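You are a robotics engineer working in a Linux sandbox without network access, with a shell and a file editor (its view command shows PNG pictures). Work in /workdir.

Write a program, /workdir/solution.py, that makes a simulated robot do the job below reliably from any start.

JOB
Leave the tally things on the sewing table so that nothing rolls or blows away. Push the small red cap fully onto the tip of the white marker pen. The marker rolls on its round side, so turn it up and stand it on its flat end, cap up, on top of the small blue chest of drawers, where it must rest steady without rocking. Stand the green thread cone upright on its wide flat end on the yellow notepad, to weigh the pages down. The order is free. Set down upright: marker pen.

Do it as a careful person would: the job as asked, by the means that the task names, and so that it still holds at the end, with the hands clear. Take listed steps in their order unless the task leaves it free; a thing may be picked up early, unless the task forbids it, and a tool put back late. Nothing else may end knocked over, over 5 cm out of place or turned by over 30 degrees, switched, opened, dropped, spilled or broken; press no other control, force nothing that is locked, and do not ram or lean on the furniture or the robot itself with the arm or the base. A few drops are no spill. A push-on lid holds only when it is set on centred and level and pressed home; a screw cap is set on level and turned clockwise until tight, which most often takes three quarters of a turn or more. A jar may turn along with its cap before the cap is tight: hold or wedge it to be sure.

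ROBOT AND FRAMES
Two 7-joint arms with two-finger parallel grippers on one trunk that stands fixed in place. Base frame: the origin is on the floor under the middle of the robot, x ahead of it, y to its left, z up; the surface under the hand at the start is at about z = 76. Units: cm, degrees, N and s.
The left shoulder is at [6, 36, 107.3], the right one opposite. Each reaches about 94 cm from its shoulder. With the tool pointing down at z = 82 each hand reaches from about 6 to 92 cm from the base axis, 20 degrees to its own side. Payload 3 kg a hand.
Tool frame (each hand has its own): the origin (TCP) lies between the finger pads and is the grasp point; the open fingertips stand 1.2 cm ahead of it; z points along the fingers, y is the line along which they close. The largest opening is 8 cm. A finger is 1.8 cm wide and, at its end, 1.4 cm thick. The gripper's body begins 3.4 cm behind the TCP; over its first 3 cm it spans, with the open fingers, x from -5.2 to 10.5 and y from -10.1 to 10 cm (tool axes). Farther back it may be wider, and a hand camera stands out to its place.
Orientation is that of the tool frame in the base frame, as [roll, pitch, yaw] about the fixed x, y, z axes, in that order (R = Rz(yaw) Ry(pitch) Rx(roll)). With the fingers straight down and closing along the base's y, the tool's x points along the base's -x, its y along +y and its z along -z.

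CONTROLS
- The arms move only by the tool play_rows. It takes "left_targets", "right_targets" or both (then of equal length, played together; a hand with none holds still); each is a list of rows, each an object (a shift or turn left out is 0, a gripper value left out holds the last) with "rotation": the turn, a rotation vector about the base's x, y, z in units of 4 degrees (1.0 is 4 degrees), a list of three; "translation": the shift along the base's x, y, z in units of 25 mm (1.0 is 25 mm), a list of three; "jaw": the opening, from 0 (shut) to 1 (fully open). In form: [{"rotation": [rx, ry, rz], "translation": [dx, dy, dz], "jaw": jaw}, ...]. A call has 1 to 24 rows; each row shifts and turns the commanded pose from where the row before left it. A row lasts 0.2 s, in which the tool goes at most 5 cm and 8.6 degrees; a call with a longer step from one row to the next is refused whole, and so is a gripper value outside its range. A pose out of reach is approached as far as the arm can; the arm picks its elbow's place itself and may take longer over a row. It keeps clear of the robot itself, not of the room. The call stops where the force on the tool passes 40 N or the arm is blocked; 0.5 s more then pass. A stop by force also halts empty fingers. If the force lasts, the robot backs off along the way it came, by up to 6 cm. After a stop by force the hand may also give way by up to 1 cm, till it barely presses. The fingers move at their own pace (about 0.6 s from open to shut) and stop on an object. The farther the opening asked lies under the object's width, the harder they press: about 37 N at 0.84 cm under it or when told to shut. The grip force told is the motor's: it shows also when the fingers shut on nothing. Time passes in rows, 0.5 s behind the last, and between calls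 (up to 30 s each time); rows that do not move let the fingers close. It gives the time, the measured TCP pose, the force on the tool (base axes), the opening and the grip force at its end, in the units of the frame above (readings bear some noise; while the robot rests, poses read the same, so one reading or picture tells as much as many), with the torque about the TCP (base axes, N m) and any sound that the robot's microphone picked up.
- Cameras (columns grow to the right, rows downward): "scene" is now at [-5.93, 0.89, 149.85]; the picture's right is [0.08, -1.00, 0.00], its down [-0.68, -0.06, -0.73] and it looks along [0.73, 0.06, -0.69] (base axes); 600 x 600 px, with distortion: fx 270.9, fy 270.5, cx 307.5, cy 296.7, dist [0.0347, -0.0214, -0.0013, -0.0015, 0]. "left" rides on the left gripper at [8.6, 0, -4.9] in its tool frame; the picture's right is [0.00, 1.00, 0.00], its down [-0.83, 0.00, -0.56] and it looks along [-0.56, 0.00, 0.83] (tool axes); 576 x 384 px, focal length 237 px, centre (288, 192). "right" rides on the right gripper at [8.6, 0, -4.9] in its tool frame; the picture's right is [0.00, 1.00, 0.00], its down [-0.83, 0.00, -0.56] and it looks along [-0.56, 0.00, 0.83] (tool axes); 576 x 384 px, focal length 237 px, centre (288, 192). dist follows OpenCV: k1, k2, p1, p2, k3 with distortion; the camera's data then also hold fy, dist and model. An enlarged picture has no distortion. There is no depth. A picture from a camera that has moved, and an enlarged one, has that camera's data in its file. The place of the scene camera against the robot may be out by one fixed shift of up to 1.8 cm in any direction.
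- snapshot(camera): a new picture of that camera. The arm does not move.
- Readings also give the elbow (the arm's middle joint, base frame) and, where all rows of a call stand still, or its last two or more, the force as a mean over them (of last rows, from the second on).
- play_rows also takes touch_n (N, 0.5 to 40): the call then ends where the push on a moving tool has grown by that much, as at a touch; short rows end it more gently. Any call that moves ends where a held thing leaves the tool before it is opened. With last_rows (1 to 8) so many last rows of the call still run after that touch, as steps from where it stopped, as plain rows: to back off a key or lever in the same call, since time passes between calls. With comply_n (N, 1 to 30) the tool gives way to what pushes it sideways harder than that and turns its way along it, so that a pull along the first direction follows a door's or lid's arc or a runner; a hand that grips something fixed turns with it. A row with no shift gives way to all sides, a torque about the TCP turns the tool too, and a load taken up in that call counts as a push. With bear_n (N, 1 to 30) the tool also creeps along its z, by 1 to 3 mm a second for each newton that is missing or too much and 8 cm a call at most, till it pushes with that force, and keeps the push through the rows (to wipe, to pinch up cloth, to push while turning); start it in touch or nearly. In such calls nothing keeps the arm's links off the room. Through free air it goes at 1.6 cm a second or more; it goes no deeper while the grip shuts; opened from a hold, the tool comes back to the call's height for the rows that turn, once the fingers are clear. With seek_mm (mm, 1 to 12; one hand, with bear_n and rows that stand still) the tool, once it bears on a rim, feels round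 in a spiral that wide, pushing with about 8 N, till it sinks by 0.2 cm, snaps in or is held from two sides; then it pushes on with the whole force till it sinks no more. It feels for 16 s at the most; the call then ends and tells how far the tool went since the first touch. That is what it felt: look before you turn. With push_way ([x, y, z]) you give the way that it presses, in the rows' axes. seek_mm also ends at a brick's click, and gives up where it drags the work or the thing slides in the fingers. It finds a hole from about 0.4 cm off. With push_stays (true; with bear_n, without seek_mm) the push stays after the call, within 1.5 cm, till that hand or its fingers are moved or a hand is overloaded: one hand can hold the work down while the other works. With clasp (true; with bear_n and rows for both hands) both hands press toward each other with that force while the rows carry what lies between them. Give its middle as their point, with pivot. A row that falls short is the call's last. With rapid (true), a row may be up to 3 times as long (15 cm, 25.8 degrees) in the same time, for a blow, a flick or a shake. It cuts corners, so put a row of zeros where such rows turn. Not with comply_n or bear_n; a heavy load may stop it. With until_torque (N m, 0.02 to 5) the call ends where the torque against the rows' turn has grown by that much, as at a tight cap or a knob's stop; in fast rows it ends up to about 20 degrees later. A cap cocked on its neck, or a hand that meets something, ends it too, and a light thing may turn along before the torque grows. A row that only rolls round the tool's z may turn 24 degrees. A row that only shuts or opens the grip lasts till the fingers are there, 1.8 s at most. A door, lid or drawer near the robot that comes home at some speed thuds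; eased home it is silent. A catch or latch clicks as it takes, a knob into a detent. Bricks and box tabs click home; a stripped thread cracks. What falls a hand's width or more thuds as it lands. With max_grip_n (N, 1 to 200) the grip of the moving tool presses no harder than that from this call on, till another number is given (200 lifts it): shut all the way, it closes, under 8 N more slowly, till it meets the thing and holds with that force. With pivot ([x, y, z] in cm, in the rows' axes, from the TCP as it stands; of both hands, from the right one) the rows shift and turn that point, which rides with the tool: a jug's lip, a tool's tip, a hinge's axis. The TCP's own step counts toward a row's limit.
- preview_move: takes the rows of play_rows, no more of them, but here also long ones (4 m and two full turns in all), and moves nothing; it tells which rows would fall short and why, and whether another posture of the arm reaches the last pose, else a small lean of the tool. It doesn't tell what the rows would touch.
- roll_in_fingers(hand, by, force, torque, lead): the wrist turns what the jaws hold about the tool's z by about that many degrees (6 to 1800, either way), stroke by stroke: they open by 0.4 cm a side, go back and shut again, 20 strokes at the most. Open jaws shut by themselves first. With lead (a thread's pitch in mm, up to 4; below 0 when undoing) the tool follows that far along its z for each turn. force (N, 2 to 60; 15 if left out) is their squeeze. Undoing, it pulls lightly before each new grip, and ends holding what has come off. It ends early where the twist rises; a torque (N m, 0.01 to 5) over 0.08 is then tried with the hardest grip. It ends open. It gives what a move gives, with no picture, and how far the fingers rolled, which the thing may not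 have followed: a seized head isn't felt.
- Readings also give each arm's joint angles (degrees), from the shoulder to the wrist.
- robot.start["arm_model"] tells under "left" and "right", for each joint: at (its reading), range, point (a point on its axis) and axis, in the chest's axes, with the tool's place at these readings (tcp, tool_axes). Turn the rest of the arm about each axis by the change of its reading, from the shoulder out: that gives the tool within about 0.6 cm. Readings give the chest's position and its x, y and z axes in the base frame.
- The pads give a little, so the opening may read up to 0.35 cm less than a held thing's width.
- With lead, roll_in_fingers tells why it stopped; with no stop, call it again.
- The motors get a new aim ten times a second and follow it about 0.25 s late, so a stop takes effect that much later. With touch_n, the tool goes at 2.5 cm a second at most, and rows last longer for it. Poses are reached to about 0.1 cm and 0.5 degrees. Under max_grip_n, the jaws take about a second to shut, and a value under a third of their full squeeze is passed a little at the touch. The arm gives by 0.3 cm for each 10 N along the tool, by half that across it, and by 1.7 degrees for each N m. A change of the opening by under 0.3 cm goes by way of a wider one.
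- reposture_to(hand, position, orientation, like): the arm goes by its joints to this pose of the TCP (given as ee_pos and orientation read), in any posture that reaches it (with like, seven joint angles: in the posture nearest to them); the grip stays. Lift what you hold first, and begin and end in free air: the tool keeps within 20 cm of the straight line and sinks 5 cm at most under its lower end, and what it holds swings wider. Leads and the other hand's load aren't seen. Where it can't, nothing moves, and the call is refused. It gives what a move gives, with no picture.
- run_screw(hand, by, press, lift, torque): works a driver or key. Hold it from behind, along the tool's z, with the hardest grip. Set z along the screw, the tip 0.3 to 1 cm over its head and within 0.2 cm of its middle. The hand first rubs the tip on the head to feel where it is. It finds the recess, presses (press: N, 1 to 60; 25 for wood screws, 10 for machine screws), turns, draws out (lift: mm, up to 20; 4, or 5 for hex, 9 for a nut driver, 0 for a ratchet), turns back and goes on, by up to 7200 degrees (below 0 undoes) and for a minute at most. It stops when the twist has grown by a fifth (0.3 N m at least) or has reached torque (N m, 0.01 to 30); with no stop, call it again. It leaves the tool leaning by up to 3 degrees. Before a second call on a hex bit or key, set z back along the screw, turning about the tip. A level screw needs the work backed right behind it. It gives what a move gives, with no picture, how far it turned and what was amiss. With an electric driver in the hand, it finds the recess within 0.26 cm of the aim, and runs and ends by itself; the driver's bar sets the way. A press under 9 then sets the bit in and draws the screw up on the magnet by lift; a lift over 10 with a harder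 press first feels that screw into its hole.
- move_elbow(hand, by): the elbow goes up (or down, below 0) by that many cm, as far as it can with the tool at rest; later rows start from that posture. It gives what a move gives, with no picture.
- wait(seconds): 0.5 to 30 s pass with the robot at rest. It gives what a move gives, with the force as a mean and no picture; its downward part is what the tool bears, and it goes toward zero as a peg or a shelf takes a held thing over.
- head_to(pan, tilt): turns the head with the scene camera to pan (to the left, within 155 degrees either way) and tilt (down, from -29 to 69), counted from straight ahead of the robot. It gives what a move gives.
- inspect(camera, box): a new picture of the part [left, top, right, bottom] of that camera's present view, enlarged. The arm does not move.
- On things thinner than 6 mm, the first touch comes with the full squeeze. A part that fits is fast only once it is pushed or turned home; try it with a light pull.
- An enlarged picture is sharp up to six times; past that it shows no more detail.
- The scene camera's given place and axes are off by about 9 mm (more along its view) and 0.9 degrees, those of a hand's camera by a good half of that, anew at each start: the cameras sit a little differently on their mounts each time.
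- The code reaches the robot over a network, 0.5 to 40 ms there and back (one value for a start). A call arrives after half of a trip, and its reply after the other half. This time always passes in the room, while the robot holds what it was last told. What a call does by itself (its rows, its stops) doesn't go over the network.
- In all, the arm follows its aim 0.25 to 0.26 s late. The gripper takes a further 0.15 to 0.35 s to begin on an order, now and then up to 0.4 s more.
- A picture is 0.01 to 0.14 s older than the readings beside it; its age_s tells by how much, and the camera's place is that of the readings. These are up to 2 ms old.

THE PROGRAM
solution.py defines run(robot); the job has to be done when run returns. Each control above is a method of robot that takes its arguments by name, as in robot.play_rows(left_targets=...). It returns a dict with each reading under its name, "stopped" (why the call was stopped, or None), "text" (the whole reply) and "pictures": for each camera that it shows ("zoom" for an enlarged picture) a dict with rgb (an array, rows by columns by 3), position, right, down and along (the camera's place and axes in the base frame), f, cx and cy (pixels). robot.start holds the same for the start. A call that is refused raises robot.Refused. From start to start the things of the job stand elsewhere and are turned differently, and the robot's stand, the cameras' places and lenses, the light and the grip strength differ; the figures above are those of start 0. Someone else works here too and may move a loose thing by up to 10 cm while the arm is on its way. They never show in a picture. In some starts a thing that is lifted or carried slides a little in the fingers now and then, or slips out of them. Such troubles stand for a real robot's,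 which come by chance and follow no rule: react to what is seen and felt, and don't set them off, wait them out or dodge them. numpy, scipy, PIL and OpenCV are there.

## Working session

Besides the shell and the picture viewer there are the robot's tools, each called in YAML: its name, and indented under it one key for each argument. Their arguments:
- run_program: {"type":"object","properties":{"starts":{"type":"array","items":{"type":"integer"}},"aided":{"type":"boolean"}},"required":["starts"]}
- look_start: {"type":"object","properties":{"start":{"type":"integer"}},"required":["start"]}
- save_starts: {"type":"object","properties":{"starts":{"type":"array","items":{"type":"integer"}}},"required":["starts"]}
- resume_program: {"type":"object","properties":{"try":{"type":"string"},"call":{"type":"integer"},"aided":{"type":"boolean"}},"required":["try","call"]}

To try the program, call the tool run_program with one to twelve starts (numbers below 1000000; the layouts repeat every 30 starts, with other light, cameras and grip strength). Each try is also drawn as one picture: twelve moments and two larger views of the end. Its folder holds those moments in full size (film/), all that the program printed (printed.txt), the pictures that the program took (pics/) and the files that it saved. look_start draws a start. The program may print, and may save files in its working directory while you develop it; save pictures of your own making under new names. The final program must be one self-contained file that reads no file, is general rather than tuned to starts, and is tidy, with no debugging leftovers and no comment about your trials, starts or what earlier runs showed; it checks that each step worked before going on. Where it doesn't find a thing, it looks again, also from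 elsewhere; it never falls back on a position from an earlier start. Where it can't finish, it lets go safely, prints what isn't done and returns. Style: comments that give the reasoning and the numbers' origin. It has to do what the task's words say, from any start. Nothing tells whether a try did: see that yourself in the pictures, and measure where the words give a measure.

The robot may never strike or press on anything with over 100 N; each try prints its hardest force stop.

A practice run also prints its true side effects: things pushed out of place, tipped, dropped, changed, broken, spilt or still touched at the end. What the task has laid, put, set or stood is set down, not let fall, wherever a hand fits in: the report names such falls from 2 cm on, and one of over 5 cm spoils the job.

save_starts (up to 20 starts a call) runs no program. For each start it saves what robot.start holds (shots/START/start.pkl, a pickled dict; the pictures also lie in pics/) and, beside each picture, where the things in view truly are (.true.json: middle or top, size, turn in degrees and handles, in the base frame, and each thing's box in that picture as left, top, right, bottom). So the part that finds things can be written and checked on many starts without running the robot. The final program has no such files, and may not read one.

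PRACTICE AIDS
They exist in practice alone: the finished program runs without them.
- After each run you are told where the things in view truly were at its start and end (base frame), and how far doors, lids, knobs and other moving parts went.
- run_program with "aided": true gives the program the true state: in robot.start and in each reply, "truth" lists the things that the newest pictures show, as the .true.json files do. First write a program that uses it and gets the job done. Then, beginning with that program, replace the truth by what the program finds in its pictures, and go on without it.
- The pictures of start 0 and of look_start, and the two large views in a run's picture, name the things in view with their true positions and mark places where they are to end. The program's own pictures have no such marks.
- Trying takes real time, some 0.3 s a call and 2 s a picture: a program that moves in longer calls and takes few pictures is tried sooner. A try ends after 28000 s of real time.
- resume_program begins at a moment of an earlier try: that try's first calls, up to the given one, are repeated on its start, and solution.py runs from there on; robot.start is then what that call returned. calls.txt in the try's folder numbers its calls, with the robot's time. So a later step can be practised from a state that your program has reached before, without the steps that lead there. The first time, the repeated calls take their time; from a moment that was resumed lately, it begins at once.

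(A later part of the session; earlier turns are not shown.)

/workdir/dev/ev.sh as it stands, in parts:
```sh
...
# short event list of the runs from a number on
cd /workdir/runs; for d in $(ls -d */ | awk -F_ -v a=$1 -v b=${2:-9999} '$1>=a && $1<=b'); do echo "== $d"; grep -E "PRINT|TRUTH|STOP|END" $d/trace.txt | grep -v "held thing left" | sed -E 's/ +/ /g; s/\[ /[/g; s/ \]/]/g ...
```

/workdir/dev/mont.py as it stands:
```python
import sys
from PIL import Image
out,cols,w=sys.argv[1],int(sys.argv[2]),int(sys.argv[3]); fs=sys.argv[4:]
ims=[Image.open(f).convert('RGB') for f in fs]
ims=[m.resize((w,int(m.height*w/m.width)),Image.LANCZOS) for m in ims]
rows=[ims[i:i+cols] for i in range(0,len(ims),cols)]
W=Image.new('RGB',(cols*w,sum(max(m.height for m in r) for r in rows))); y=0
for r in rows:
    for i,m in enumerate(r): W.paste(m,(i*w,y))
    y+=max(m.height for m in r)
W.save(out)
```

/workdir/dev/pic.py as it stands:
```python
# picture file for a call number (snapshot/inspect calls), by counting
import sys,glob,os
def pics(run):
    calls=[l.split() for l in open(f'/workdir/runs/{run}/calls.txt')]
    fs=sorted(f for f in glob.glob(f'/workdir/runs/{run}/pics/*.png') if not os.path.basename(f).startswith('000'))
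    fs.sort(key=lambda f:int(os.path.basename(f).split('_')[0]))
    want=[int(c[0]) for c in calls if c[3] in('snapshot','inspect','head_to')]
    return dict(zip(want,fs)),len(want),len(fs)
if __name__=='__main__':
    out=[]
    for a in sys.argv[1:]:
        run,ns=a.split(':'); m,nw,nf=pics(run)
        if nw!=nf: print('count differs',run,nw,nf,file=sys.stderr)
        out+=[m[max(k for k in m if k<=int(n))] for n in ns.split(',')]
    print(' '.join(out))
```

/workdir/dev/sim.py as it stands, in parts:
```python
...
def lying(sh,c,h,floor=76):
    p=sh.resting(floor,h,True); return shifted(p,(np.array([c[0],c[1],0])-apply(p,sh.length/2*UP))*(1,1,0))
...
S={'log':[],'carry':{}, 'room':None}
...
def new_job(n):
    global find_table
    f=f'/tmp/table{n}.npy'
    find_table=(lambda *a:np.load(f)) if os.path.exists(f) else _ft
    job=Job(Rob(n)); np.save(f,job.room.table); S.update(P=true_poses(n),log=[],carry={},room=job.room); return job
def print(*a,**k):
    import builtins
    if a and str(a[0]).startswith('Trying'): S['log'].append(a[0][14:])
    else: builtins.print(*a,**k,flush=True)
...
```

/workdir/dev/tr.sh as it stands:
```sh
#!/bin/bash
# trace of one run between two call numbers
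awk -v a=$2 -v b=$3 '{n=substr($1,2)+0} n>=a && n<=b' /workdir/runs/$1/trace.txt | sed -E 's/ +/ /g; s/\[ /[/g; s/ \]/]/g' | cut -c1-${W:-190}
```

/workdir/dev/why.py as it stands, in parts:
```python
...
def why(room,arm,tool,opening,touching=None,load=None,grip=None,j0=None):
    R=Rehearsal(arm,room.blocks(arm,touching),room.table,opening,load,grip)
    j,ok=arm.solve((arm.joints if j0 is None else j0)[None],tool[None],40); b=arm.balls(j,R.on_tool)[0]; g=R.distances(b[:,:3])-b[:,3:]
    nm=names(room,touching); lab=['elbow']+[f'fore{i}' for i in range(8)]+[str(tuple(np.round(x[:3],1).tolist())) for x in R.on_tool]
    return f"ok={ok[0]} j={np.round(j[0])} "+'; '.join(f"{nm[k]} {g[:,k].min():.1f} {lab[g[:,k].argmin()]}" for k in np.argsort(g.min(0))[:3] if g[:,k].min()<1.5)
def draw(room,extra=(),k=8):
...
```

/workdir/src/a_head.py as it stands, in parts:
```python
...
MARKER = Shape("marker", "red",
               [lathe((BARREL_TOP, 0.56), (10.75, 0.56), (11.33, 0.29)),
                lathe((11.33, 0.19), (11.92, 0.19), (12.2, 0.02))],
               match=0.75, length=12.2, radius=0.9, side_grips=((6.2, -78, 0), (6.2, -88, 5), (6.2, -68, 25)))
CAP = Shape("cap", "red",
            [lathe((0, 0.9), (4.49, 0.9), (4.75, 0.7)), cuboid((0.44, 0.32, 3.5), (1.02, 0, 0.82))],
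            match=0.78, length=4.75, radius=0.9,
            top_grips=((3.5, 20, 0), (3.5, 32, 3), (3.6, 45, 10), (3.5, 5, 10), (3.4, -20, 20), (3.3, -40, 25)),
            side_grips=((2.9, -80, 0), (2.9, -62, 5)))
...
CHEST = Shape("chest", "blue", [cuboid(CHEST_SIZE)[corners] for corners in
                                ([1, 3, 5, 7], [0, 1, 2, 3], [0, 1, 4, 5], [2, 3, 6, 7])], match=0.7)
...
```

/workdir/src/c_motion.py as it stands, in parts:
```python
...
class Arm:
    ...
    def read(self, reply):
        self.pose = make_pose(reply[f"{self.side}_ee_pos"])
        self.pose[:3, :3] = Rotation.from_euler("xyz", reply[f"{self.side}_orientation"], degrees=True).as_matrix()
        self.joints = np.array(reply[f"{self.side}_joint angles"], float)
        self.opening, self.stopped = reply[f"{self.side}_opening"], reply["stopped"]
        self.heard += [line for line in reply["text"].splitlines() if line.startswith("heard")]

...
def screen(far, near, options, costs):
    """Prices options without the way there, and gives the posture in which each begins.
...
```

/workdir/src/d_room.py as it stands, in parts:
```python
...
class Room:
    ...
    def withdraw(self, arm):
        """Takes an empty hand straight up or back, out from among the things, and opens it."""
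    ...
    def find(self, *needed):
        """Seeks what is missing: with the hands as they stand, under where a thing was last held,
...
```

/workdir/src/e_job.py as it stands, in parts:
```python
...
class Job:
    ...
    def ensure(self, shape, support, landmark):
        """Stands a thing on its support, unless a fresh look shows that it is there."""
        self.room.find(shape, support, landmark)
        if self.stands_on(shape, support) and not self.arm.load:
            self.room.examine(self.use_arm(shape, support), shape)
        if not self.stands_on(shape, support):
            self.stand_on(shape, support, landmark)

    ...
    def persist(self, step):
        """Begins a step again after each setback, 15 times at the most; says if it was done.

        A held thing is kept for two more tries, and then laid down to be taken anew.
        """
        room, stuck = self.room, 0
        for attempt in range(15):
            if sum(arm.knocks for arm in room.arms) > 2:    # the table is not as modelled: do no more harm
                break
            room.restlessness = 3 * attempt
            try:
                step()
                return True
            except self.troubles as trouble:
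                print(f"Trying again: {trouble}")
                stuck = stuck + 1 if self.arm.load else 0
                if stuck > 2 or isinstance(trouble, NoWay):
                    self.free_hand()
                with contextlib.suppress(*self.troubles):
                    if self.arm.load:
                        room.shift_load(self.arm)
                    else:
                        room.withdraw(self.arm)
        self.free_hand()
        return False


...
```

View /tmp/drop_c00.png

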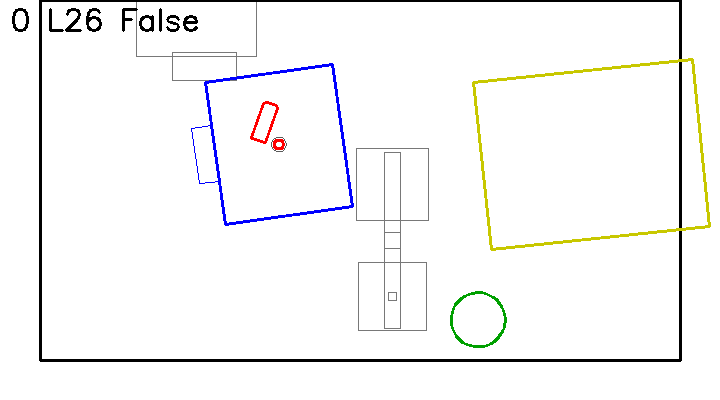

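run_program:
  starts: [5,11,19,22,26,66]
  aided: true

```text
start 5: the program ran to its end; ended at 894 s after 731 calls; force stops 0; side effects: marker/cap on the floor; picture: runs/036_start5/film.png
truly, at the start (base frame, cm): marker pen middle [61.8, 25.9, 76.9], turned 124.0 degrees; small parts chest middle [70.5, 8.1, 82.1], turned -1.0 degrees; green thread cone middle [60.0, -22.6, 82.0], turned -90.0 degrees; tally pad middle [85.7, -32.7, 76.4], turned 71.0 degrees; marker cap middle [58.0, 14.8, 78.3], turned -180.0 degrees; red thread cone middle [73.5, -9.0, 89.0], turned -180.0 degrees; handwheel middle [88.3, 14.5, 96.2], turned to 0.0 degrees (shut 0.0, open 360.0); bobbin winder latch middle [93.3, 11.9, 102.0], turned to -35.0 degrees (shut -35.0, open 10.0); stitch length dial middle [96.5, 20.7, 92.8], turned to -15.0 degrees (shut -105.0, open 105.0); reverse lever middle [96.2, 21.1, 86.8], turned to -0.0 degrees (shut 0.0, open 25.0)
truly, at the end (base frame, cm): marker pen middle [69.7, 6.6, 94.3], turned -81.0 degrees; small parts chest middle [70.5, 7.9, 82.1], turned -1.0 degrees; green thread cone middle [88.3, -30.9, 82.8], turned -53.0 degrees; tally pad middle [85.8, -32.7, 76.4], turned 71.0 degrees
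truly, parts that move: handwheel turns from 0 (shut) to 360 (open) degrees: 0 at the start, 0 to 0 on the way, 0 at the end; bobbin winder latch turns from -35 (shut) to 10 (open) degrees: -35 at the start, -35 to -35 on the way, -35 at the end; stitch length dial turns from -105 (shut) to 105 (open) degrees: -15 at the start, -15 to -15 on the way, -15 at the end; reverse lever turns from 0 (shut) to 25 (open) degrees: -0 at the start, -0 to -0 on the way, -0 at the end; upper parts drawer slides from 0 (shut) to 110 (open) mm: 0 at the start, 0 to 0 on the way, 0 at the end; lower parts drawer slides from 0 (shut) to 110 (open) mm: 0 at the start, 0 to 0 on the way, 0 at the end; speed dial turns from -90 (shut) to 90 (open) degrees: 0 at the start, 0 to 0 on the way, 0 at the end; bobbin winder spindle turns from 0 (shut) to 360 (open) degrees: 0 at the start, 0 to 0 on the way, 0 at the end

start 11: the program ran to its end; ended at 310 s after 241 calls; force stops 0; side effects: none; picture: runs/036_start11/film.png
truly, at the start (base frame, cm): marker pen middle [61.9, 35.9, 76.9], turned 124.0 degrees; small parts chest middle [74.0, 19.0, 82.1], turned 180.0 degrees; green thread cone middle [55.8, -31.6, 82.0], turned -108.0 degrees; tally pad middle [86.9, -19.5, 76.4], turned -79.0 degrees; marker cap middle [58.0, 24.8, 78.3], turned 180.0 degrees; upper parts drawer middle [73.3, 19.0, 83.7], slid to 0.0 (shut 0.0, open 11.0); lower parts drawer middle [73.3, 19.0, 77.9], slid to 0.0 (shut 0.0, open 11.0); handwheel middle [88.3, 24.5, 96.2], turned to 0.0 degrees (shut 0.0, open 360.0); red thread cone middle [73.5, 1.0, 89.0], turned 180.0 degrees; bobbin winder latch middle [93.3, 21.9, 102.0], turned to -35.0 degrees (shut -35.0, open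 10.0); stitch length dial middle [96.5, 30.6, 92.8], turned to -15.0 degrees (shut -105.0, open 105.0); reverse lever middle [96.3, 31.0, 86.8], turned to -0.0 degrees (shut 0.0, open 25.0)
truly, at the end (base frame, cm): marker pen middle [72.3, 19.2, 94.3], turned -108.0 degrees; small parts chest middle [74.0, 19.0, 82.1], turned 180.0 degrees; green thread cone middle [86.2, -19.6, 82.8], turned 100.0 degrees; tally pad middle [86.9, -19.5, 76.4], turned -79.0 degrees
truly, parts that move: upper parts drawer slides from 0 (shut) to 110 (open) mm: 0 at the start, 0 to 0 on the way, 0 at the end; lower parts drawer slides from 0 (shut) to 110 (open) mm: 0 at the start, 0 to 0 on the way, 0 at the end; handwheel turns from 0 (shut) to 360 (open) degrees: 0 at the start, 0 to 0 on the way, 0 at the end; bobbin winder latch turns from -35 (shut) to 10 (open) degrees: -35 at the start, -35 to -35 on the way, -35 at the end; stitch length dial turns from -105 (shut) to 105 (open) degrees: -15 at the start, -15 to -15 on the way, -15 at the end; reverse lever turns from 0 (shut) to 25 (open) degrees: -0 at the start, -0 to -0 on the way, -0 at the end; speed dial turns from -90 (shut) to 90 (open) degrees: 0 at the start, 0 to 0 on the way, 0 at the end; bobbin winder spindle turns from 0 (shut) to 360 (open) degrees: 0 at the start, 0 to 0 on the way, 0 at the end

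start 19: the program ran to its end; ended at 216 s after 187 calls; force stops 0; side effects: none; picture: runs/036_start19/film.png
truly, at the start (base frame, cm): marker pen middle [61.8, 25.9, 76.9], turned 124.0 degrees; small parts chest middle [71.9, 7.6, 82.1], turned -105.0 degrees; green thread cone middle [56.6, -20.9, 82.0], turned -180.0 degrees; tally pad middle [78.5, -31.8, 76.4], turned -160.0 degrees; marker cap middle [58.0, 14.8, 78.3], turned -180.0 degrees; red thread cone middle [73.5, -9.0, 89.0], turned -180.0 degrees; upper parts drawer middle [71.7, 6.9, 83.7], slid to 0.0 (shut 0.0, open 11.0); lower parts drawer middle [71.7, 6.9, 77.9], slid to 0.0 (shut 0.0, open 11.0); handwheel middle [88.3, 14.5, 96.2], turned to 0.0 degrees (shut 0.0, open 360.0)
truly, at the end (base frame, cm): marker pen middle [71.1, 8.7, 94.3], turned -96.0 degrees; small parts chest middle [71.9, 7.6, 82.1], turned -106.0 degrees; green thread cone middle [78.7, -30.6, 82.8], turned 164.0 degrees; tally pad middle [78.5, -31.8, 76.4], turned -160.0 degrees
truly, parts that move: upper parts drawer slides from 0 (shut) to 110 (open) mm: 0 at the start, 0 to 0 on the way, 0 at the end; lower parts drawer slides from 0 (shut) to 110 (open) mm: 0 at the start, 0 to 0 on the way, 0 at the end; handwheel turns from 0 (shut) to 360 (open) degrees: 0 at the start, 0 to 0 on the way, 0 at the end; stitch length dial turns from -105 (shut) to 105 (open) degrees: -15 at the start, -15 to -15 on the way, -15 at the end; reverse lever turns from 0 (shut) to 25 (open) degrees: -0 at the start, -0 to -0 on the way, -0 at the end; bobbin winder latch turns from -35 (shut) to 10 (open) degrees: -35 at the start, -35 to -35 on the way, -35 at the end; bobbin winder spindle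 turns from 0 (shut) to 360 (open) degrees: 0 at the start, 0 to 0 on the way, 0 at the end; speed dial turns from -90 (shut) to 90 (open) degrees: 0 at the start, 0 to 0 on the way, 0 at the end

start 22: the program ran to its end; ended at 1157 s after 827 calls; force stops 0; side effects: none; picture: runs/036_start22/film.png
truly, at the start (base frame, cm): marker pen middle [61.9, 30.9, 76.9], turned 124.0 degrees; small parts chest middle [71.1, 12.9, 82.1], turned 165.0 degrees; green thread cone middle [57.4, -26.6, 82.0], turned 175.0 degrees; tally pad middle [96.3, -30.5, 76.4], turned 89.0 degrees; marker cap middle [58.0, 19.8, 78.3], turned 180.0 degrees; upper parts drawer middle [70.4, 13.1, 83.7], slid to 0.0 (shut 0.0, open 11.0); red thread cone middle [73.5, -4.0, 89.0], turned 180.0 degrees; handwheel middle [88.3, 19.5, 96.2], turned to 0.0 degrees (shut 0.0, open 360.0); lower parts drawer middle [70.4, 13.1, 77.9], slid to 0.0 (shut 0.0, open 11.0); bobbin winder latch middle [93.3, 16.9, 102.0], turned to -35.0 degrees (shut -35.0, open 10.0); stitch length dial middle [96.5, 25.6, 92.8], turned to -15.0 degrees (shut -105.0, open 105.0); reverse lever middle [96.3, 26.0, 86.8], turned to -0.0 degrees (shut 0.0, open 25.0)
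truly, at the end (base frame, cm): marker pen middle [71.3, 12.9, 94.3], turned 97.0 degrees; small parts chest middle [71.1, 12.9, 82.1], turned 165.0 degrees; green thread cone middle [93.6, -30.3, 82.8], turned -144.0 degrees; tally pad middle [96.3, -30.5, 76.4], turned 89.0 degrees
truly, parts that move: upper parts drawer slides from 0 (shut) to 110 (open) mm: 0 at the start, 0 to 0 on the way, 0 at the end; handwheel turns from 0 (shut) to 360 (open) degrees: 0 at the start, 0 to 0 on the way, 0 at the end; lower parts drawer slides from 0 (shut) to 110 (open) mm: 0 at the start, 0 to 0 on the way, 0 at the end; bobbin winder latch turns from -35 (shut) to 10 (open) degrees: -35 at the start, -35 to -35 on the way, -35 at the end; stitch length dial turns from -105 (shut) to 105 (open) degrees: -15 at the start, -15 to -15 on the way, -15 at the end; reverse lever turns from 0 (shut) to 25 (open) degrees: -0 at the start, -0 to -0 on the way, -0 at the end; speed dial turns from -90 (shut) to 90 (open) degrees: 0 at the start, 0 to 0 on the way, 0 at the end; bobbin winder spindle turns from 0 (shut) to 360 (open) degrees: 0 at the start, 0 to 0 on the way, 0 at the end

start 26: the program ran to its end; ended at 291 s after 217 calls; force stops 0; side effects: none; picture: runs/036_start26/film.png
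truly, at the start (base frame, cm): marker pen middle [66.8, 35.9, 76.9], turned 124.0 degrees; small parts chest middle [83.5, 15.7, 82.1], turned 98.0 degrees; green thread cone middle [61.6, -9.2, 82.0], turned 38.0 degrees; tally pad middle [82.2, -23.4, 76.4], turned -174.0 degrees; red thread cone middle [78.5, 1.0, 89.0], turned -180.0 degrees; marker cap middle [63.0, 24.8, 78.3], turned -180.0 degrees; handwheel middle [93.3, 24.5, 96.2], turned to 0.0 degrees (shut 0.0, open 360.0); upper parts drawer middle [83.4, 16.4, 83.7], slid to 0.0 (shut 0.0, open 11.0); bobbin winder latch middle [98.3, 21.9, 102.0], turned to -35.0 degrees (shut -35.0, open 10.0); lower parts drawer middle [83.4, 16.4, 77.9], slid to 0.0 (shut 0.0, open 11.0)
truly, at the end (base frame, cm): marker pen middle [82.2, 16.5, 94.3], turned 55.0 degrees; small parts chest middle [83.5, 15.7, 82.1], turned 98.0 degrees; green thread cone middle [82.4, -22.3, 82.8], turned 68.0 degrees; tally pad middle [82.2, -23.4, 76.4], turned -173.0 degrees
truly, parts that move: handwheel turns from 0 (shut) to 360 (open) degrees: 0 at the start, 0 to 0 on the way, 0 at the end; upper parts drawer slides from 0 (shut) to 110 (open) mm: 0 at the start, 0 to 0 on the way, 0 at the end; bobbin winder latch turns from -35 (shut) to 10 (open) degrees: -35 at the start, -35 to -35 on the way, -35 at the end; lower parts drawer slides from 0 (shut) to 110 (open) mm: 0 at the start, 0 to 0 on the way, 0 at the end; stitch length dial turns from -105 (shut) to 105 (open) degrees: -15 at the start, -15 to -15 on the way, -15 at the end; reverse lever turns from 0 (shut) to 25 (open) degrees: -0 at the start, -0 to -0 on the way, -0 at the end; bobbin winder spindle turns from 0 (shut) to 360 (open) degrees: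 0 at the start, 0 to 0 on the way, 0 at the end; needle lamp switch turns from -40 (shut) to 40 (open) degrees: -40 at the start, -40 to -40 on the way, -40 at the end

start 66: the program ran to its end; ended at 632 s after 475 calls; force stops 0; side effects: marker was dropped, not set down; picture: runs/036_start66/film.png
truly, at the start (base frame, cm): marker pen middle [66.9, 25.9, 76.9], turned 124.0 degrees; small parts chest middle [82.9, 10.3, 82.1], turned 5.0 degrees; green thread cone middle [62.8, -33.6, 82.0], turned -168.0 degrees; tally pad middle [86.7, -31.6, 76.4], turned 180.0 degrees; marker cap middle [63.0, 14.8, 78.3], turned 180.0 degrees; red thread cone middle [78.5, -9.0, 89.0], turned 180.0 degrees; handwheel middle [93.3, 14.5, 96.2], turned to 0.0 degrees (shut 0.0, open 360.0)
truly, at the end (base frame, cm): marker pen middle [89.7, 21.7, 76.9], turned -78.0 degrees; small parts chest middle [82.9, 10.3, 82.1], turned 5.0 degrees; green thread cone middle [87.0, -30.5, 82.8], turned 54.0 degrees; tally pad middle [86.7, -31.6, 76.4], turned 180.0 degrees; marker cap middle [63.0, 14.8, 78.3], turned 180.0 degrees
truly, parts that move: handwheel turns from 0 (shut) to 360 (open) degrees: 0 at the start, 0 to 0 on the way, 0 at the end; upper parts drawer slides from 0 (shut) to 110 (open) mm: 0 at the start, 0 to 0 on the way, 0 at the end; lower parts drawer slides from 0 (shut) to 110 (open) mm: 0 at the start, 0 to 0 on the way, 0 at the end; bobbin winder latch turns from -35 (shut) to 10 (open) degrees: -35 at the start, -35 to -35 on the way, -35 at the end; speed dial turns from -90 (shut) to 90 (open) degrees: 0 at the start, 0 to 0 on the way, 0 at the end; stitch length dial turns from -105 (shut) to 105 (open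) degrees: -15 at the start, -15 to -15 on the way, -15 at the end; reverse lever turns from 0 (shut) to 25 (open) degrees: -0 at the start, -0 to -0 on the way, -0 at the end; bobbin winder spindle turns from 0 (shut) to 360 (open) degrees: 0 at the start, 0 to 0 on the way, 0 at the end
```

```bash
cd /workdir && for s in 5 22 66; do echo "== $s"; grep -E "PRINT|STOP|END" runs/036_start$s/trace.txt | grep -v "held thing left" | sed -E 's/ +/ /g; s/\[ /[/g; s/ \]/]/g; s/PRINT //; s/Trying again: /! /; s/\.0\b//g' | grep -v -E "slipped out|injected drop|moved clear" | cut -c1-125 | awk '{k=$0; sub(/^\[[0-9]+ [0-9]+s\]/,"",k); if(k==p){n++} else {if(n)print "   x"n+1; n=0; print}; p=k} END{if(n)print "   x"n+1}'; done
```

```text
== 5
[39 44s] take cone right grip 10 open 4.98
[46 53s] lost at [10. -18. 12.] tilt 33
[52 57s] landed [('cone', [14, -16, 3], 25)] chest [19. 14.]
[72 80s] take cone right grip 107 open 6.31
[80 93s] ! the cone was in an awkward place and had to be moved first
[98 117s] take cone right grip 80 open 5.15
[105 129s] lost at [19. -26. 7.] tilt 123
[110 133s] landed [('cone', [13, -25, 3], -8)] chest [19. 14.]
[127 158s] take cone right grip 80 open 5.16
[131 167s] lost at [16. -26. 14.] tilt 93
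[136 171s] landed [('cone', [14, -25, 3], -20)] chest [19. 14.]
[152 193s] take cone right grip 80 open 5.12
[199 256s] take marker left grip 88 open 1.66
[205 267s] lost at [10. 30. 18.] tilt 42
[209 270s] landed [('marker', [9, 25, 1], -95)] chest [19. 14.]
[217 279s] ! the marker is not where it was
   x2
[276 331s] ! cannot find the marker
   x2
[335 420s] ! the marker is not where it was
   x5
[458 561s] take marker left grip 95 open 1.64
[466 579s] ! the marker was in an awkward place and had to be moved first
[487 606s] ! the fingers missed the marker
[512 636s] take marker left grip 78 open 1.66
[520 644s] lost at [18. 33. 6.] tilt 84
[524 651s] landed [('marker', [19, 33, 1], -180)] chest [19. 14.]
[541 669s] take marker left grip 78 open 1.66
[547 676s] carry stop 2.5 True [70.6 26.01 82.41] goal [69.36 15.72 97.] F [-0.1 -0.8 -0.9] [-1. 36. 9. 109. 7. 29. -20.]
[547 676s] ! the left arm met something on its way
[552 683s] lost at [19. 31. 9.] tilt 87
[554 683s] landed [('marker', [21, 29, 1], 140)] chest [19. 14.]
[571 703s] take marker left grip 78 open 1.66
[601 740s] ! the cap is not where it was
[645 805s] ! the left arm finds no free way
   x15
[731 894s] Not done: the capped marker on the chest; the cap pushed home until it snaps
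[731 894s] END real 851
== 22
[38 43s] take cone right grip 28 open 5.04
[81 100s] take marker left grip 78 open 1.63
[89 108s] lost at [10. 32. 7.] tilt 87
[93 114s] landed [('marker', [10, 32, 1], -172)] chest [18. 14.]
[104 125s] ! the marker has moved
[127 152s] take marker left grip 78 open 1.64
[136 171s] lost at [17. 19. 20.] tilt 25
[140 175s] landed [('marker', [15, 15, 13], -141)] chest [18. 14.]
[157 196s] take marker left grip 78 open 1.64
[175 213s] ! the left arm fell short of its goal
[207 245s] take cap left grip 20 open 2.09
[215 254s] lost at [10. 19. 17.] tilt 0
[234 279s] landed [('cap', [8, 16, 1], -105)] chest [19. 15.]
[242 290s] ! the cap is not where it was
[282 344s] ! cannot find the cap
   x2
[355 467s] ! the cap is not where it was
   x2
[413 545s] ! cannot find the cap
[428 576s] ! the left arm finds no free way
[440 596s] ! the cap is not where it was
[478 644s] ! cannot find the cap
   x2
[544 752s] ! the cap is not where it was
   x2
[609 841s] ! cannot find the cap
[638 886s] ! the cap is not where it was
   x2
[704 975s] ! cannot find the cap
[731 1018s] ! the cap is not where it was
[775 1079s] ! cannot find the cap
[789 1112s] ! the left arm finds no free way
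   x7
[827 1157s] Not done: the capped marker on the chest; the cap pushed home until it snaps
[827 1157s] END real 1301
== 66
[36 31s] ! the cone has moved
[54 50s] take cone right grip 10 open 5.27
[61 60s] lost at [15. -24. 12.] tilt 30
[65 64s] landed [('cone', [17, -28, 3], -33)] chest [26. 14.]
[85 82s] take cone right grip 80 open 5.08
[131 136s] take marker left grip 78 open 1.65
[141 155s] lost at [13. 26. 23.] tilt 25
[146 159s] landed [('marker', [32, 28, 1], 12)] chest [26. 15.]
[155 173s] ! the left arm finds no free way
   x28
[472 622s] nudged
[472 622s] ! the marker was in an awkward place and had to be moved first
[475 632s] Not done: the capped marker on the chest; the cap pushed home until it snaps
[475 632s] END real 489
```

```bash
cd /workdir && echo 22; dev/tr.sh 036_start22 215 262 | cut -c1-150; echo 5; dev/tr.sh 036_start5 205 240 | cut -c1-150; python3 dev/mont.py /tmp/m.png 3 420 $(python3 dev/pic.py 036_start22:219,234,241 036_start5:209,216,217)
```

```text
22
[215 254s] PRINT lost at [10. 19. 17.] tilt 0
[215 254s] PRINT Trying again: the cap slipped out of the fingers
[216 256s] feel 8.0 False [62.18 17.45 97.52] goal [62.29 17.39 97.6] F [-0.5 0.3 -1.4] [12. 8. 6. 131. -14. 23. 24.]
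[219 258s] sight cap left None
[222 258s] sight cap right None
[223 268s] go left [58.49 20.3 116.93] z[0. -0.01 -1.] h142 [9. -3. 7. 107. 1. 75. -22.] 1.4s
[224 268s] sight cap left None
[225 270s] go left [60.69 23.17 112.07] z[-0. 0. -1.] h145 [7. 1. 6. 110. -0. 69. -21.] 0.8s
[226 270s] sight cap left None
[227 272s] go right [60.71 -26.06 112.04] z[-0.01 -0. -1.] h-148 [-18. -0. 28. 111. -0. 69. -22.] 1.0s
[229 272s] sight cap right None
[230 277s] go right [79.74 -22.74 112.04] z[0. -0. -1.] h169 [0. 45. 20. 47. -14. 90. 26.] 1.4s
[231 277s] sight cap right None
[232 279s] go left [78.57 20.97 112.07] z[-0. 0. -1.] h147 [9. 40. 5. 52. -3. 88. -20.] 0.8s
[234 279s] sight cap left [60.69 16.4 76.9] z[-0.27 -0.96 0.] h165 iou 0.92 seen 0.73 | err [-2.74 -2.69 -9.5] true tilt 16 yaw -175.0
[234 279s] PRINT landed [('cap', [8.0, 16.0, 1.0], -105)] chest [19. 15.]
[235 285s] go right [32.25 -39.73 110.] z[0.18 -0. -0.98] h-180 [-15. -65. 5. 166. 7. 69. -14.] 1.8s
[236 287s] go left [68.63 14.21 109.88] z[0.25 -0.09 -0.97] h161 [13. 11. 6. 104. -2. 49. 1.] 0.7s
[238 287s] sight marker left [71.35 12.9 88.2] z[0. -0. 1.] h-68 iou 0.96 seen 0.97 | err [0.05 -0. 0.] true tilt 0 yaw 97.0
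[239 288s] go right [31.82 -40.06 117.92] z[0.17 0.01 -0.99] h180 [-16. -63. 3. 154. 6. 80. -14.] 0.5s
[239 288s] mount [0.02 -0.07 -0.58 -0.12 -1.36 -0.07]
[240 290s] go left [57.15 15.17 89.4] z[0.24 -0.09 -0.97] h158 [15. 13. 6. 137. -5. 15. 4.] 0.9s
[242 290s] sight cap left None
[242 290s] PRINT Trying again: the cap is not where it was
[243 294s] feel 8.0 False [57.05 15.26 94.28] goal [57.15 15.17 94.4] F [0.5 -0.2 0.] [14. 6. 8. 137. -2. 22. 2.]
[246 294s] sight cap left None
[249 294s] sight cap right None
[250 306s] go left [58.45 20.28 116.91] z[-0. -0. -1.] h142 [11. -3. 6. 107. 0. 75. -22.] 1.4s
[251 306s] sight cap left None
[252 308s] go left [60.14 21.63 111.87] z[-0. -0. -1.] h165 [10. 0. 5. 111. 0. 69. 0.] 0.8s
[254 308s] sight cap left None
[255 313s] go right [59.84 -24.68 111.82] z[-0. -0.01 -1.] h-168 [-12. -1. 24. 113. 0. 68. -0.] 1.7s
[257 313s] sight cap right None
[258 318s] go right [80.58 -25.46 112.24] z[0. 0.01 -1.] h-151 [-1. 46. 21. 43. -14. 92. -16.] 1.3s
[259 318s] sight cap right None
[260 319s] go left [68.15 21.96 116.47] z[0.25 -0.05 -0.97] h167 [8. 5. 4. 103. -1. 58. 0.] 0.7s
[261 319s] sight cap left None
5
[205 267s] PRINT lost at [10. 30. 18.] tilt 42
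[205 267s] heard: thud
[205 267s] PRINT Trying again: the marker slipped out of the fingers
[206 268s] STOP stopped in row 1 (left hand): the held thing left the tool; the commanded pose is now the measured one
[206 268s] feel 8.0 True [61.1 24.03 93.78] goal [61.11 24.05 98.78] F [0. -0.4 0.6] [20. 19. -20. 119. 58. 66. 50.]
[209 270s] sight marker left [61.27 25.09 76.9] z[-0.09 -1. 0.] h-95 iou 0.94 seen 0.91 | err [-0.01 0.02 0.] true tilt 90 yaw 175.0
[209 270s] PRINT landed [('marker', [9.0, 25.0, 1.0], -95)] chest [19. 14.]
[210 273s] go right [31.98 -40.05 109.98] z[0.18 0. -0.98] h-180 [-7. -65. -3. 166. -1. 69. -8.] 0.9s
[210 273s] mount [0.46 -0.02 -0.83 -0.34 0. -0.03]
[211 277s] go left [58.83 13.14 109.01] z[0.24 -0.1 -0.97] h156 [34. -3. -10. 124. -1. 44. 0.] 1.5s
[213 277s] sight chest left [70.47 8.13 76.] z[0. 0. 1.] h-1 iou 0.98 seen 1.01 | err [-0.03 0.03 0.] true tilt 0 yaw -1.0
[214 279s] go left [57.43 15.7 88.1] z[0.24 -0.1 -0.97] h159 [33. 15. -10. 137. 10. 14. -7.] 0.8s
[217 279s] sight marker left None
[217 279s] PRINT Trying again: the marker is not where it was
[218 284s] feel 8.0 False [57.49 15.69 93.13] goal [57.43 15.7 93.1] F [0.1 0. 0.2] [34. 8. -12. 136. 5. 21. -3.]
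[220 284s] sight marker left None
[221 284s] sight marker right None
[222 287s] go left [50.97 30.56 102.68] z[0.22 -0.14 -0.97] h148 [25. -20. -20. 150. 0. 35. -27.] 0.8s
[225 287s] sight marker left None
[226 291s] go right [56.64 -36.08 102.65] z[0.23 0.11 -0.97] h-156 [8. -9. -10. 140. 8. 36. -31.] 1.1s
[228 291s] sight marker right [61.1 25.21 76.9] z[-0.09 -1. 0.] h-95 iou 0.92 seen 0.97 | err [-0.18 0.14 0.] true tilt 90 yaw 175.0
[229 295s] go right [31.91 -40.06 109.91] z[0.18 -0. -0.98] h-180 [-6. -66. -3. 166. -2. 69. -8.] 1.2s
[229 295s] mount [0.46 -0.02 -0.83 -0.34 0. -0.03]
[230 297s] go left [59.16 12.88 108.9] z[0.24 -0.1 -0.97] h157 [30. -2. -6. 123. -1. 44. 1.] 1.1s
[232 297s] sight chest left [70.46 8.1 76.] z[0. 0. 1.] h-1 iou 0.98 seen 1.01 | err [-0.04 0. 0.] true tilt 0 yaw -1.0
[233 299s] go left [57.19 15.84 88.34] z[0.24 -0.1 -0.97] h158 [26. 14. -4. 138. 5. 13. -4.] 0.9s
[235 299s] sight marker left None
[235 299s] PRINT Trying again: the marker is not where it was
[236 302s] feel 8.0 False [57.13 15.95 93.39] goal [57.19 15.84 93.34] F [-0.2 -0.1 -0.8] [27. 7. -6. 138. 3. 20. -2.]
[238 302s] sight marker left None
[239 302s] sight marker right None
[240 304s] go left [49.71 26.56 102.44] z[0.26 -0.05 -0.97] h168 [24. -21. -12. 152. -8. 33. 6.] 0.9scount differs 036_start22 499 491
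count differs 036_start5 399 396
```

View /tmp/m.png

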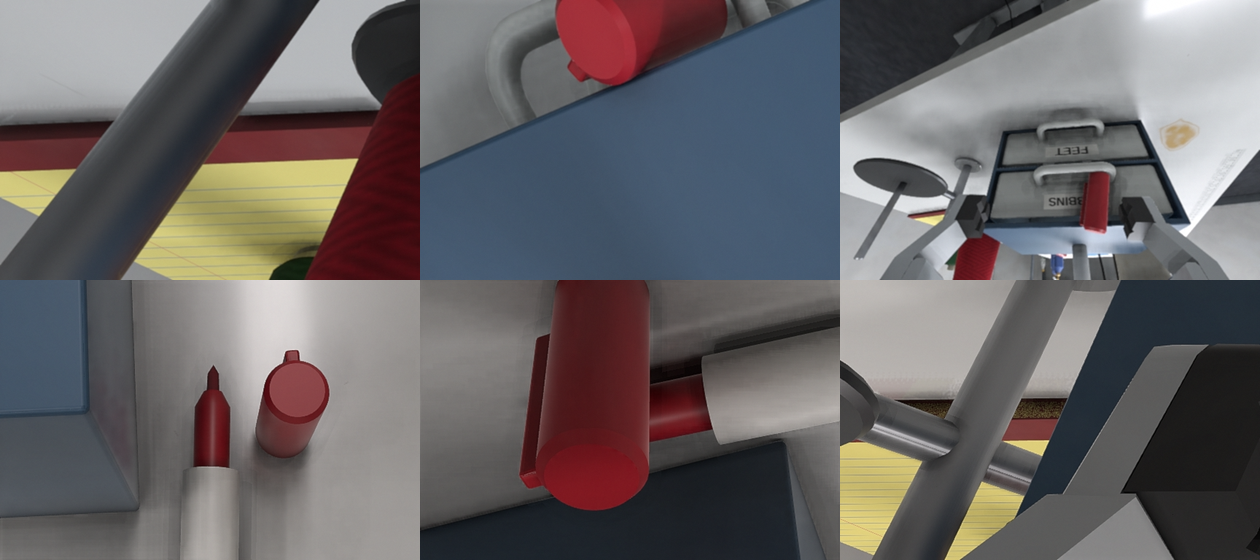

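```bash
cd /workdir && grep -E "TRUTH.*cap|sight cap .*err" runs/036_start5/trace.txt | sed -E 's/ +/ /g' | cut -c1-150 | tail -8; dev/tr.sh 036_start5 452 467 | cut -c1-170;  dev/tr.sh 036_start5 484 488 | cut -c1-170; dev/tr.sh 036_start5 598 646 | grep -v "None" | cut -c1-150 | tail -12; echo 66; dev/tr.sh 036_start66 152 156 | cut -c1-170;  dev/tr.sh 036_start66 464 473 | cut -c1-170; cat dev/why.py | head -40
```

```text
[5 0s] sight cap left [57.91 14.65 76. ] z[0. 0. 1.] h-84 iou 0.94 seen 0.95 | err [-0.09 -0.15 0.08] true tilt 0 yaw -180.0
[173 230s] sight cap left [57.62 14.71 76. ] z[0. 0. 1.] h-90 iou 0.93 seen 0.88 | err [-0.38 -0.09 0.08] true tilt 0 yaw -180.0
[176 232s] sight cap left [57.7 14.59 76. ] z[0. 0. 1.] h-78 iou 0.94 seen 0.91 | err [-0.3 -0.21 0.08] true tilt 0 yaw -180.0
[179 234s] sight cap left [58.18 14.61 76. ] z[0. 0. 1.] h-94 iou 0.93 seen 0.96 | err [ 0.18 -0.19 0.08] true tilt 0 yaw -180.0
[182 236s] sight cap left [57.61 14.61 76. ] z[0. 0. 1.] h-77 iou 0.92 seen 0.90 | err [-0.39 -0.19 0.08] true tilt 0 yaw -180.0
[640 794s] sight cap left [112.68 -21.2 76.9 ] z[-0.82 0.57 0. ] h55 iou 0.89 seen 0.92 | err [ 52.73 -34.64 -1.4 ] true tilt 0 yaw -180.0
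[452 553s] sight marker left [60.88 25.19 76.9] z[-0.07 -1. 0.] h-94 iou 0.89 seen 0.42 | err [-0.24 0.1 0.] true tilt 90 yaw 175.0
[455 554s] sight marker left [60.82 25.18 76.9] z[-0.07 -1. 0.] h-94 iou 0.87 seen 0.36 | err [-0.28 0.09 0.] true tilt 90 yaw 175.0
[456 558s] feel 4.0 False [60.61 24.04 78.78] goal [60.76 24.09 78.75] F [0.6 1. 0.3] [18. 30. -6. 123. 18. 27. -106.]
[457 559s] feel 4.0 False [60.85 24.03 77.53] goal [60.74 23.98 77.55] F [0. 1.1 0.7] [18. 32. -5. 122. 18. 26. -106.]
[458 561s] TRUTH moved marker pen [60.7, 19.0, 76.9] [59.7, 19.1, 76.9] 175.0 167.0 90 play_rows
[458 561s] heard: thud, thud, thud, thud
[458 561s] PRINT take marker left grip 95 open 1.64
[461 572s] go left [63.75 27.91 80.52] z[-0.06 -0.06 -1.] h46 [11. 31. -4. 117. 11. 35. -135.] 7.9s
[462 576s] feel 2.0 True [64. 28.23 78.01] goal [64. 28. 77.15] F [1.1 0.1 -0.4] [10. 35. -3. 116. 12. 32. -136.]
[466 579s] sight marker left [65.3 29.55 77.36] z[-0.7 -0.72 0.] h-63 iou 0.91 seen 0.41 | err [0.44 0.58 0.47] true tilt 90 yaw 136.0
[466 579s] PRINT moved clear
[466 579s] PRINT Trying again: the marker was in an awkward place and had to be moved first
[467 582s] feel 8.0 False [64.47 28.96 93.14] goal [64.52 28.89 93.] F [-0.1 0.6 0.] [9. 18. -4. 116. 7. 49. -133.]
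[484 602s] TRUTH moved marker pen [60.6, 24.6, 76.9] [69.5, 27.9, 76.9] 136.0 -87.0 90 play_rows
[484 602s] feel 4.0 False [60.37 24.41 78.72] goal [60.4 24.38 78.75] F [-1. 0.4 -0.1] [23. 30. -10. 125. 7. 26. 86.]
[485 604s] feel 4.0 False [60.38 24.48 77.52] goal [60.41 24.42 77.55] F [-1.3 0.1 -0.3] [22. 32. -9. 124. 7. 24. 85.]
[487 606s] PRINT Trying again: the fingers missed the marker
[488 613s] feel 8.0 False [60.32 24.44 93.1] goal [60.39 24.48 93.] F [-0.2 0.5 -0.4] [25. 12. -13. 125. 2. 43. 88.]
[629 783s] go right [82.72 -16.91 100.82] z[0.39 0.31 -0.86] h-141 [-20. 43. 41. 86. -21. 33. -17.] 2.3s
[635 792s] go left [32.19 39.86 109.81] z[0.18 -0. -0.98] h180 [-15. -65. 5. 166. 7. 69. -15.] 1.7s
[636 794s] go right [83.28 -31.03 99.15] z[0.25 0.02 -0.97] h-176 [-16. 41. 27. 79. -22. 50. 11.] 0.7s
[638 794s] sight cone right [88.31 -30.82 76.8] z[-0. 0. 1.] h56 iou 0.94 seen 1.01 | err [0.01 0.08 0.] true tilt 0 yaw -53.0
[640 794s] sight cap left [112.68 -21.2 76.9] z[-0.82 0.57 0.] h55 iou 0.89 seen 0.92 | err [52.73 -34.64 -1.4] true tilt 0 yaw -180.0
[641 800s] go right [31.76 -40.01 109.76] z[0.18 -0. -0.98] h-180 [-24. -67. 12. 166. 15. 71. -23.] 1.8s
[642 804s] go left [66.72 7.79 110.28] z[0.24 -0.11 -0.97] h155 [-3. 14. 30. 102. -10. 51. 6.] 1.4s
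[644 804s] sight marker left [69.59 6.65 88.2] z[-0. -0. 1.] h-91 iou 0.97 seen 0.97 | err [-0.11 0.05 0.] true tilt 0 yaw -81.0
[645 805s] go right [32.13 -39.97 110.07] z[0.17 -0.01 -0.98] h-180 [-25. -66. 12. 165. 15. 71. -22.] 0.7s
[645 805s] mount [0.46 -0.02 -0.83 -0.34 0. -0.03]
[645 805s] PRINT Trying again: the left arm finds no free way
[646 809s] feel 8.0 False [66.76 7.77 115.31] goal [66.72 7.79 115.28] F [-0.3 -0.2 -0.1] [-2. 12. 30. 97. -8. 58. 5.]
66
[153 169s] sight marker left [83.48 22.02 76.9] z[0.98 0.19 0.] h11 iou 0.96 seen 0.68 | err [0.07 -0.02 0.] true tilt 90 yaw -79.0
[155 173s] PRINT Trying again: the left arm finds no free way
[156 176s] feel 8.0 False [89.39 24.52 97.96] goal [89.41 24.57 97.97] F [0.9 -0.1 0.] [18. 60. -23. 46. 23. 62. -7.]
[465 602s] sight marker left [83.42 21.95 76.9] z[0.98 0.19 0.] h11 iou 0.95 seen 0.51 | err [0. -0.08 0.] true tilt 90 yaw -79.0
[468 610s] go left [85.22 28.19 84.91] z[0.17 -0.44 -0.88] h110 [5. 57. -5. 66. 40. 52. -92.] 1.8s
[471 620s] feel 4.0 False [83.36 22.57 77.81] goal [83.23 22.6 77.8] F [0.7 -0.1 0.4] [9. 62. -4. 69. 43. 44. -92.]
[472 622s] PRINT nudged
[472 622s] PRINT moved clear
[472 622s] PRINT Trying again: the marker was in an awkward place and had to be moved first
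[473 627s] feel 8.0 False [82.57 24.84 93.06] goal [82.5 24.83 93.] F [-0.3 0.6 -0.7] [8. 44. -6. 77. 38. 53. -88.]
exec(open('dev/sim.py').read().split("if __name__")[0])
def names(room,touching=None):
    n=['top','pole','cross','disc','pin','reddisc','wheel','machine']+['work']*bool(room.missing())
    n+=[s.name for s in room.poses if not s.radius or s is not touching]+['handles']*len(room.drawer_sides)*(CHEST in room.poses)+['o1','o2','o3','body']
    return n
def why(room,arm,tool,opening,touching=None,load=None,grip=None,j0=None):
    R=Rehearsal(arm,room.blocks(arm,touching),room.table,opening,load,grip)
    j,ok=arm.solve((arm.joints if j0 is None else j0)[None],tool[None],40); b=arm.balls(j,R.on_tool)[0]; g=R.distances(b[:,:3])-b[:,3:]
    nm=names(room,touching); lab=['elbow']+[f'fore{i}' for i in range(8)]+[str(tuple(np.round(x[:3],1).tolist())) for x in R.on_tool]
    return f"ok={ok[0]} j={np.round(j[0])} "+'; '.join(f"{nm[k]} {g[:,k].min():.1f} {lab[g[:,k].argmin()]}" for k in np.argsort(g.min(0))[:3] if g[:,k].min()<1.5)
def draw(room,extra=(),k=8):
    im=np.full((50*k,90*k,3),255,np.uint8); T=np.linalg.inv(room.table)
    px=lambda p:np.rint(np.c_[45-apply(T,p)[:,1],45-apply(T,p)[:,0]]*k).astype(np.int32)
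    poly=lambda p,c,t=2:cv2.polylines(im,[cv2.convexHull(px(p))],True,c,t)
    for lo,hi,m in FIXTURES[1:]: poly(apply(room.table,list(itertools.product(*zip(np.subtract(lo,m-1.5),np.add(hi,m-1.5))))),(120,120,120),1)
    poly(apply(room.table,[(0,-40,0),(0,40,0),(45,40,0),(45,-40,0)]),(0,0,0))
    for s,p in list(room.poses.items())+list(extra):
        poly(apply(p,np.vstack(s.parts)),{'red':(0,0,255),'blue':(255,0,0),'green':(0,160,0),'yellow':(0,200,200)}[s.colour])
        if s is MARKER: poly(apply(p,lathe((0,.9),(8.7,.9))),(90,90,90),1)
        if s is CHEST: poly(apply(p,list(itertools.product((8,10.5),(-3.5,3.5),(1,)))),(255,0,0),1)
    return im
if __name__=='__main__':
  ims=[]
  for n in map(int,sys.argv[1:]):
    job=new_job(n); room=job.room; arm=job.use_arm(MARKER,CHEST); print(n,arm.side,'table',room.table[:3,3],heading_of(room.table[:3,0]))
    ims.append(draw(room)); cv2.putText(ims[-1],str(n),(10,30),0,1,(0,0,0),2)
    for h,t,_ in MARKER.grips:
        for tool in job.grasps(MARKER,room.poses[MARKER],h,t):
            grip=np.linalg.inv(tool_pose(h*UP,0,t))
            print('  ',t,why(room,arm,tool,4.4,MARKER),'| onward',screen(*room.rehearsals(arm,4.4,MARKER,grip,MARKER),*placings(*job.spots_on(CHEST),grip)).min().round())
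  while len(ims)%3: ims.append(ims[0]*0)
  cv2.imwrite('pics/m.png',cv2.resize(np.vstack([np.hstack(ims[i:i+3]) for i in range(0,len(ims),3)]),None,fx=.66,fy=.66,interpolation=cv2.INTER_AREA))
```

```bash
cd /workdir && sed -n 60,100p dev/sim.py; cat > /tmp/t66.py <<'EOF'
exec(open('dev/why.py').read().split("if __name__=='__main__':\n  ims")[0])
job=new_job(66); room=job.room; room.find()
room.poses[MARKER]=lying(MARKER,(89.4,23.1),11)
cv2.imwrite('/tmp/m.png',draw(room))
_plan=plan
def plan(far,near,options,costs,random):
    t=time.time(); rough,_=screen(far,near,options,costs); r=_plan(far,near,options,costs,random)
    if len(options)>60 or r is None: print('  plan',options.shape,'finite costs',np.isfinite(costs).sum(),'screened',np.isfinite(rough).sum(),np.sort(rough)[:4],r is not None,f'{time.time()-t:.1f}s')
    return r
for k in range(4):
    try: job.ensure(MARKER,CHEST,CAP); print('ok'); break
    except Setback as e:
        print(e,S['log']); room.restlessness=3*k+3; room.withdraw(job.arm)
EOF
OMP_NUM_THREADS=1 python3 /tmp/t66.py
```

```text
    fe=Arm.feel; st=[]
    def feel(a,goal,pace,force): st.append(goal[:3,3]); return fe(a,goal,pace,force)
    Arm.feel=feel; S['target']=None
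    try: _nudge(s,shape)
    finally: Arm.feel=fe
    d=st[1]-st[0]; d-=unit(d); s.room.poses[shape]=shifted(s.room.poses[shape],d); S['log'].append(f'nudge{np.linalg.norm(d):.0f}')
Job.nudge=nudge
def hook(s,*a):
    s.arm.slide(righted(s.arm.pose@s.arm.grip,apply(s.room.poses[MARKER],BARREL_TOP*UP))@np.linalg.inv(s.arm.grip),1); return True
Job.hook_cap=hook; Job.press_cap=lambda s:True
_ft=find_table
def new_job(n):
    global find_table
    f=f'/tmp/table{n}.npy'
    find_table=(lambda *a:np.load(f)) if os.path.exists(f) else _ft
    job=Job(Rob(n)); np.save(f,job.room.table); S.update(P=true_poses(n),log=[],carry={},room=job.room); return job
def print(*a,**k):
    import builtins
    if a and str(a[0]).startswith('Trying'): S['log'].append(a[0][14:])
    else: builtins.print(*a,**k,flush=True)
def stats():
    out=[]
    for k,p in S['carry'].items():
        p=np.array(p); out.append(f"{k[:4]} len {np.linalg.norm(np.diff(p,axis=0),axis=1).sum():.0f} top {p[:,2].max():.0f} edge {np.minimum(p[:,0],40-abs(p[:,1])).min():.0f}")
    return ' | '.join(out)
if __name__=='__main__':
    for n in map(int,sys.argv[1:]):
        t=time.time(); job=new_job(n); ok=[job.persist(s) for s in (job.weigh_down_pad,job.cap_and_stand_marker)]
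        print(n,ok,S['log'][:7],stats(),f'{time.time()-t:.0f}s')
  plan (135, 1, 4, 4) finite costs 135 screened 113 [ 8.1 18.  21.3 23. ] True 0.3s
  plan (135, 1, 4, 4) finite costs 135 screened 125 [16.  27.4 29.7 31.9] True 0.3s
  plan (135, 1, 4, 4) finite costs 135 screened 120 [ 7.7 18.1 21.3 22.5] True 0.5s
  plan (135, 1, 4, 4) finite costs 135 screened 123 [ 5.5 17.9 19.7 20.4] True 0.4s
  plan (135, 1, 4, 4) finite costs 135 screened 76 [ 1.5 14.4 16.6 18.3] True 0.3s
  plan (135, 1, 4, 4) finite costs 135 screened 40 [28.5 32.3 35.2 41.3] True 0.3s
  plan (3, 3, 4, 4) finite costs 3 screened 0 [inf inf inf] False 0.0s
  plan (122, 3, 4, 4) finite costs 122 screened 0 [inf inf inf inf] False 0.3s
the marker was in an awkward place and had to be moved first ['nudge3']
  plan (135, 1, 4, 4) finite costs 135 screened 75 [10.5 21.9 22.5 23.9] True 0.4s
  plan (135, 1, 4, 4) finite costs 135 screened 48 [23.1 33.2 38.5 41.1] True 0.4s
  plan (12, 3, 4, 4) finite costs 12 screened 0 [inf inf inf inf] False 0.0s
  plan (236, 3, 4, 4) finite costs 236 screened 0 [inf inf inf inf] False 0.4s
the left arm finds no free way ['nudge3']
  plan (135, 1, 4, 4) finite costs 135 screened 76 [ 4.9 17.1 22.4 23. ] True 0.3s
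  plan (135, 1, 4, 4) finite costs 135 screened 48 [24.8 33.1 38.1 41.6] True 0.2s
  plan (12, 3, 4, 4) finite costs 12 screened 0 [inf inf inf inf] False 0.0s
  plan (236, 3, 4, 4) finite costs 236 screened 0 [inf inf inf inf] False 0.4s
the left arm finds no free way ['nudge3']
  plan (135, 1, 4, 4) finite costs 135 screened 76 [10.7 20.3 22.  24.3] True 0.3s
  plan (135, 1, 4, 4) finite costs 135 screened 48 [24.8 36.1 42.  42.8] True 0.3s
  plan (12, 3, 4, 4) finite costs 12 screened 0 [inf inf inf inf] False 0.0s
  plan (236, 3, 4, 4) finite costs 236 screened 0 [inf inf inf inf] False 0.4s
the left arm finds no free way ['nudge3']
```

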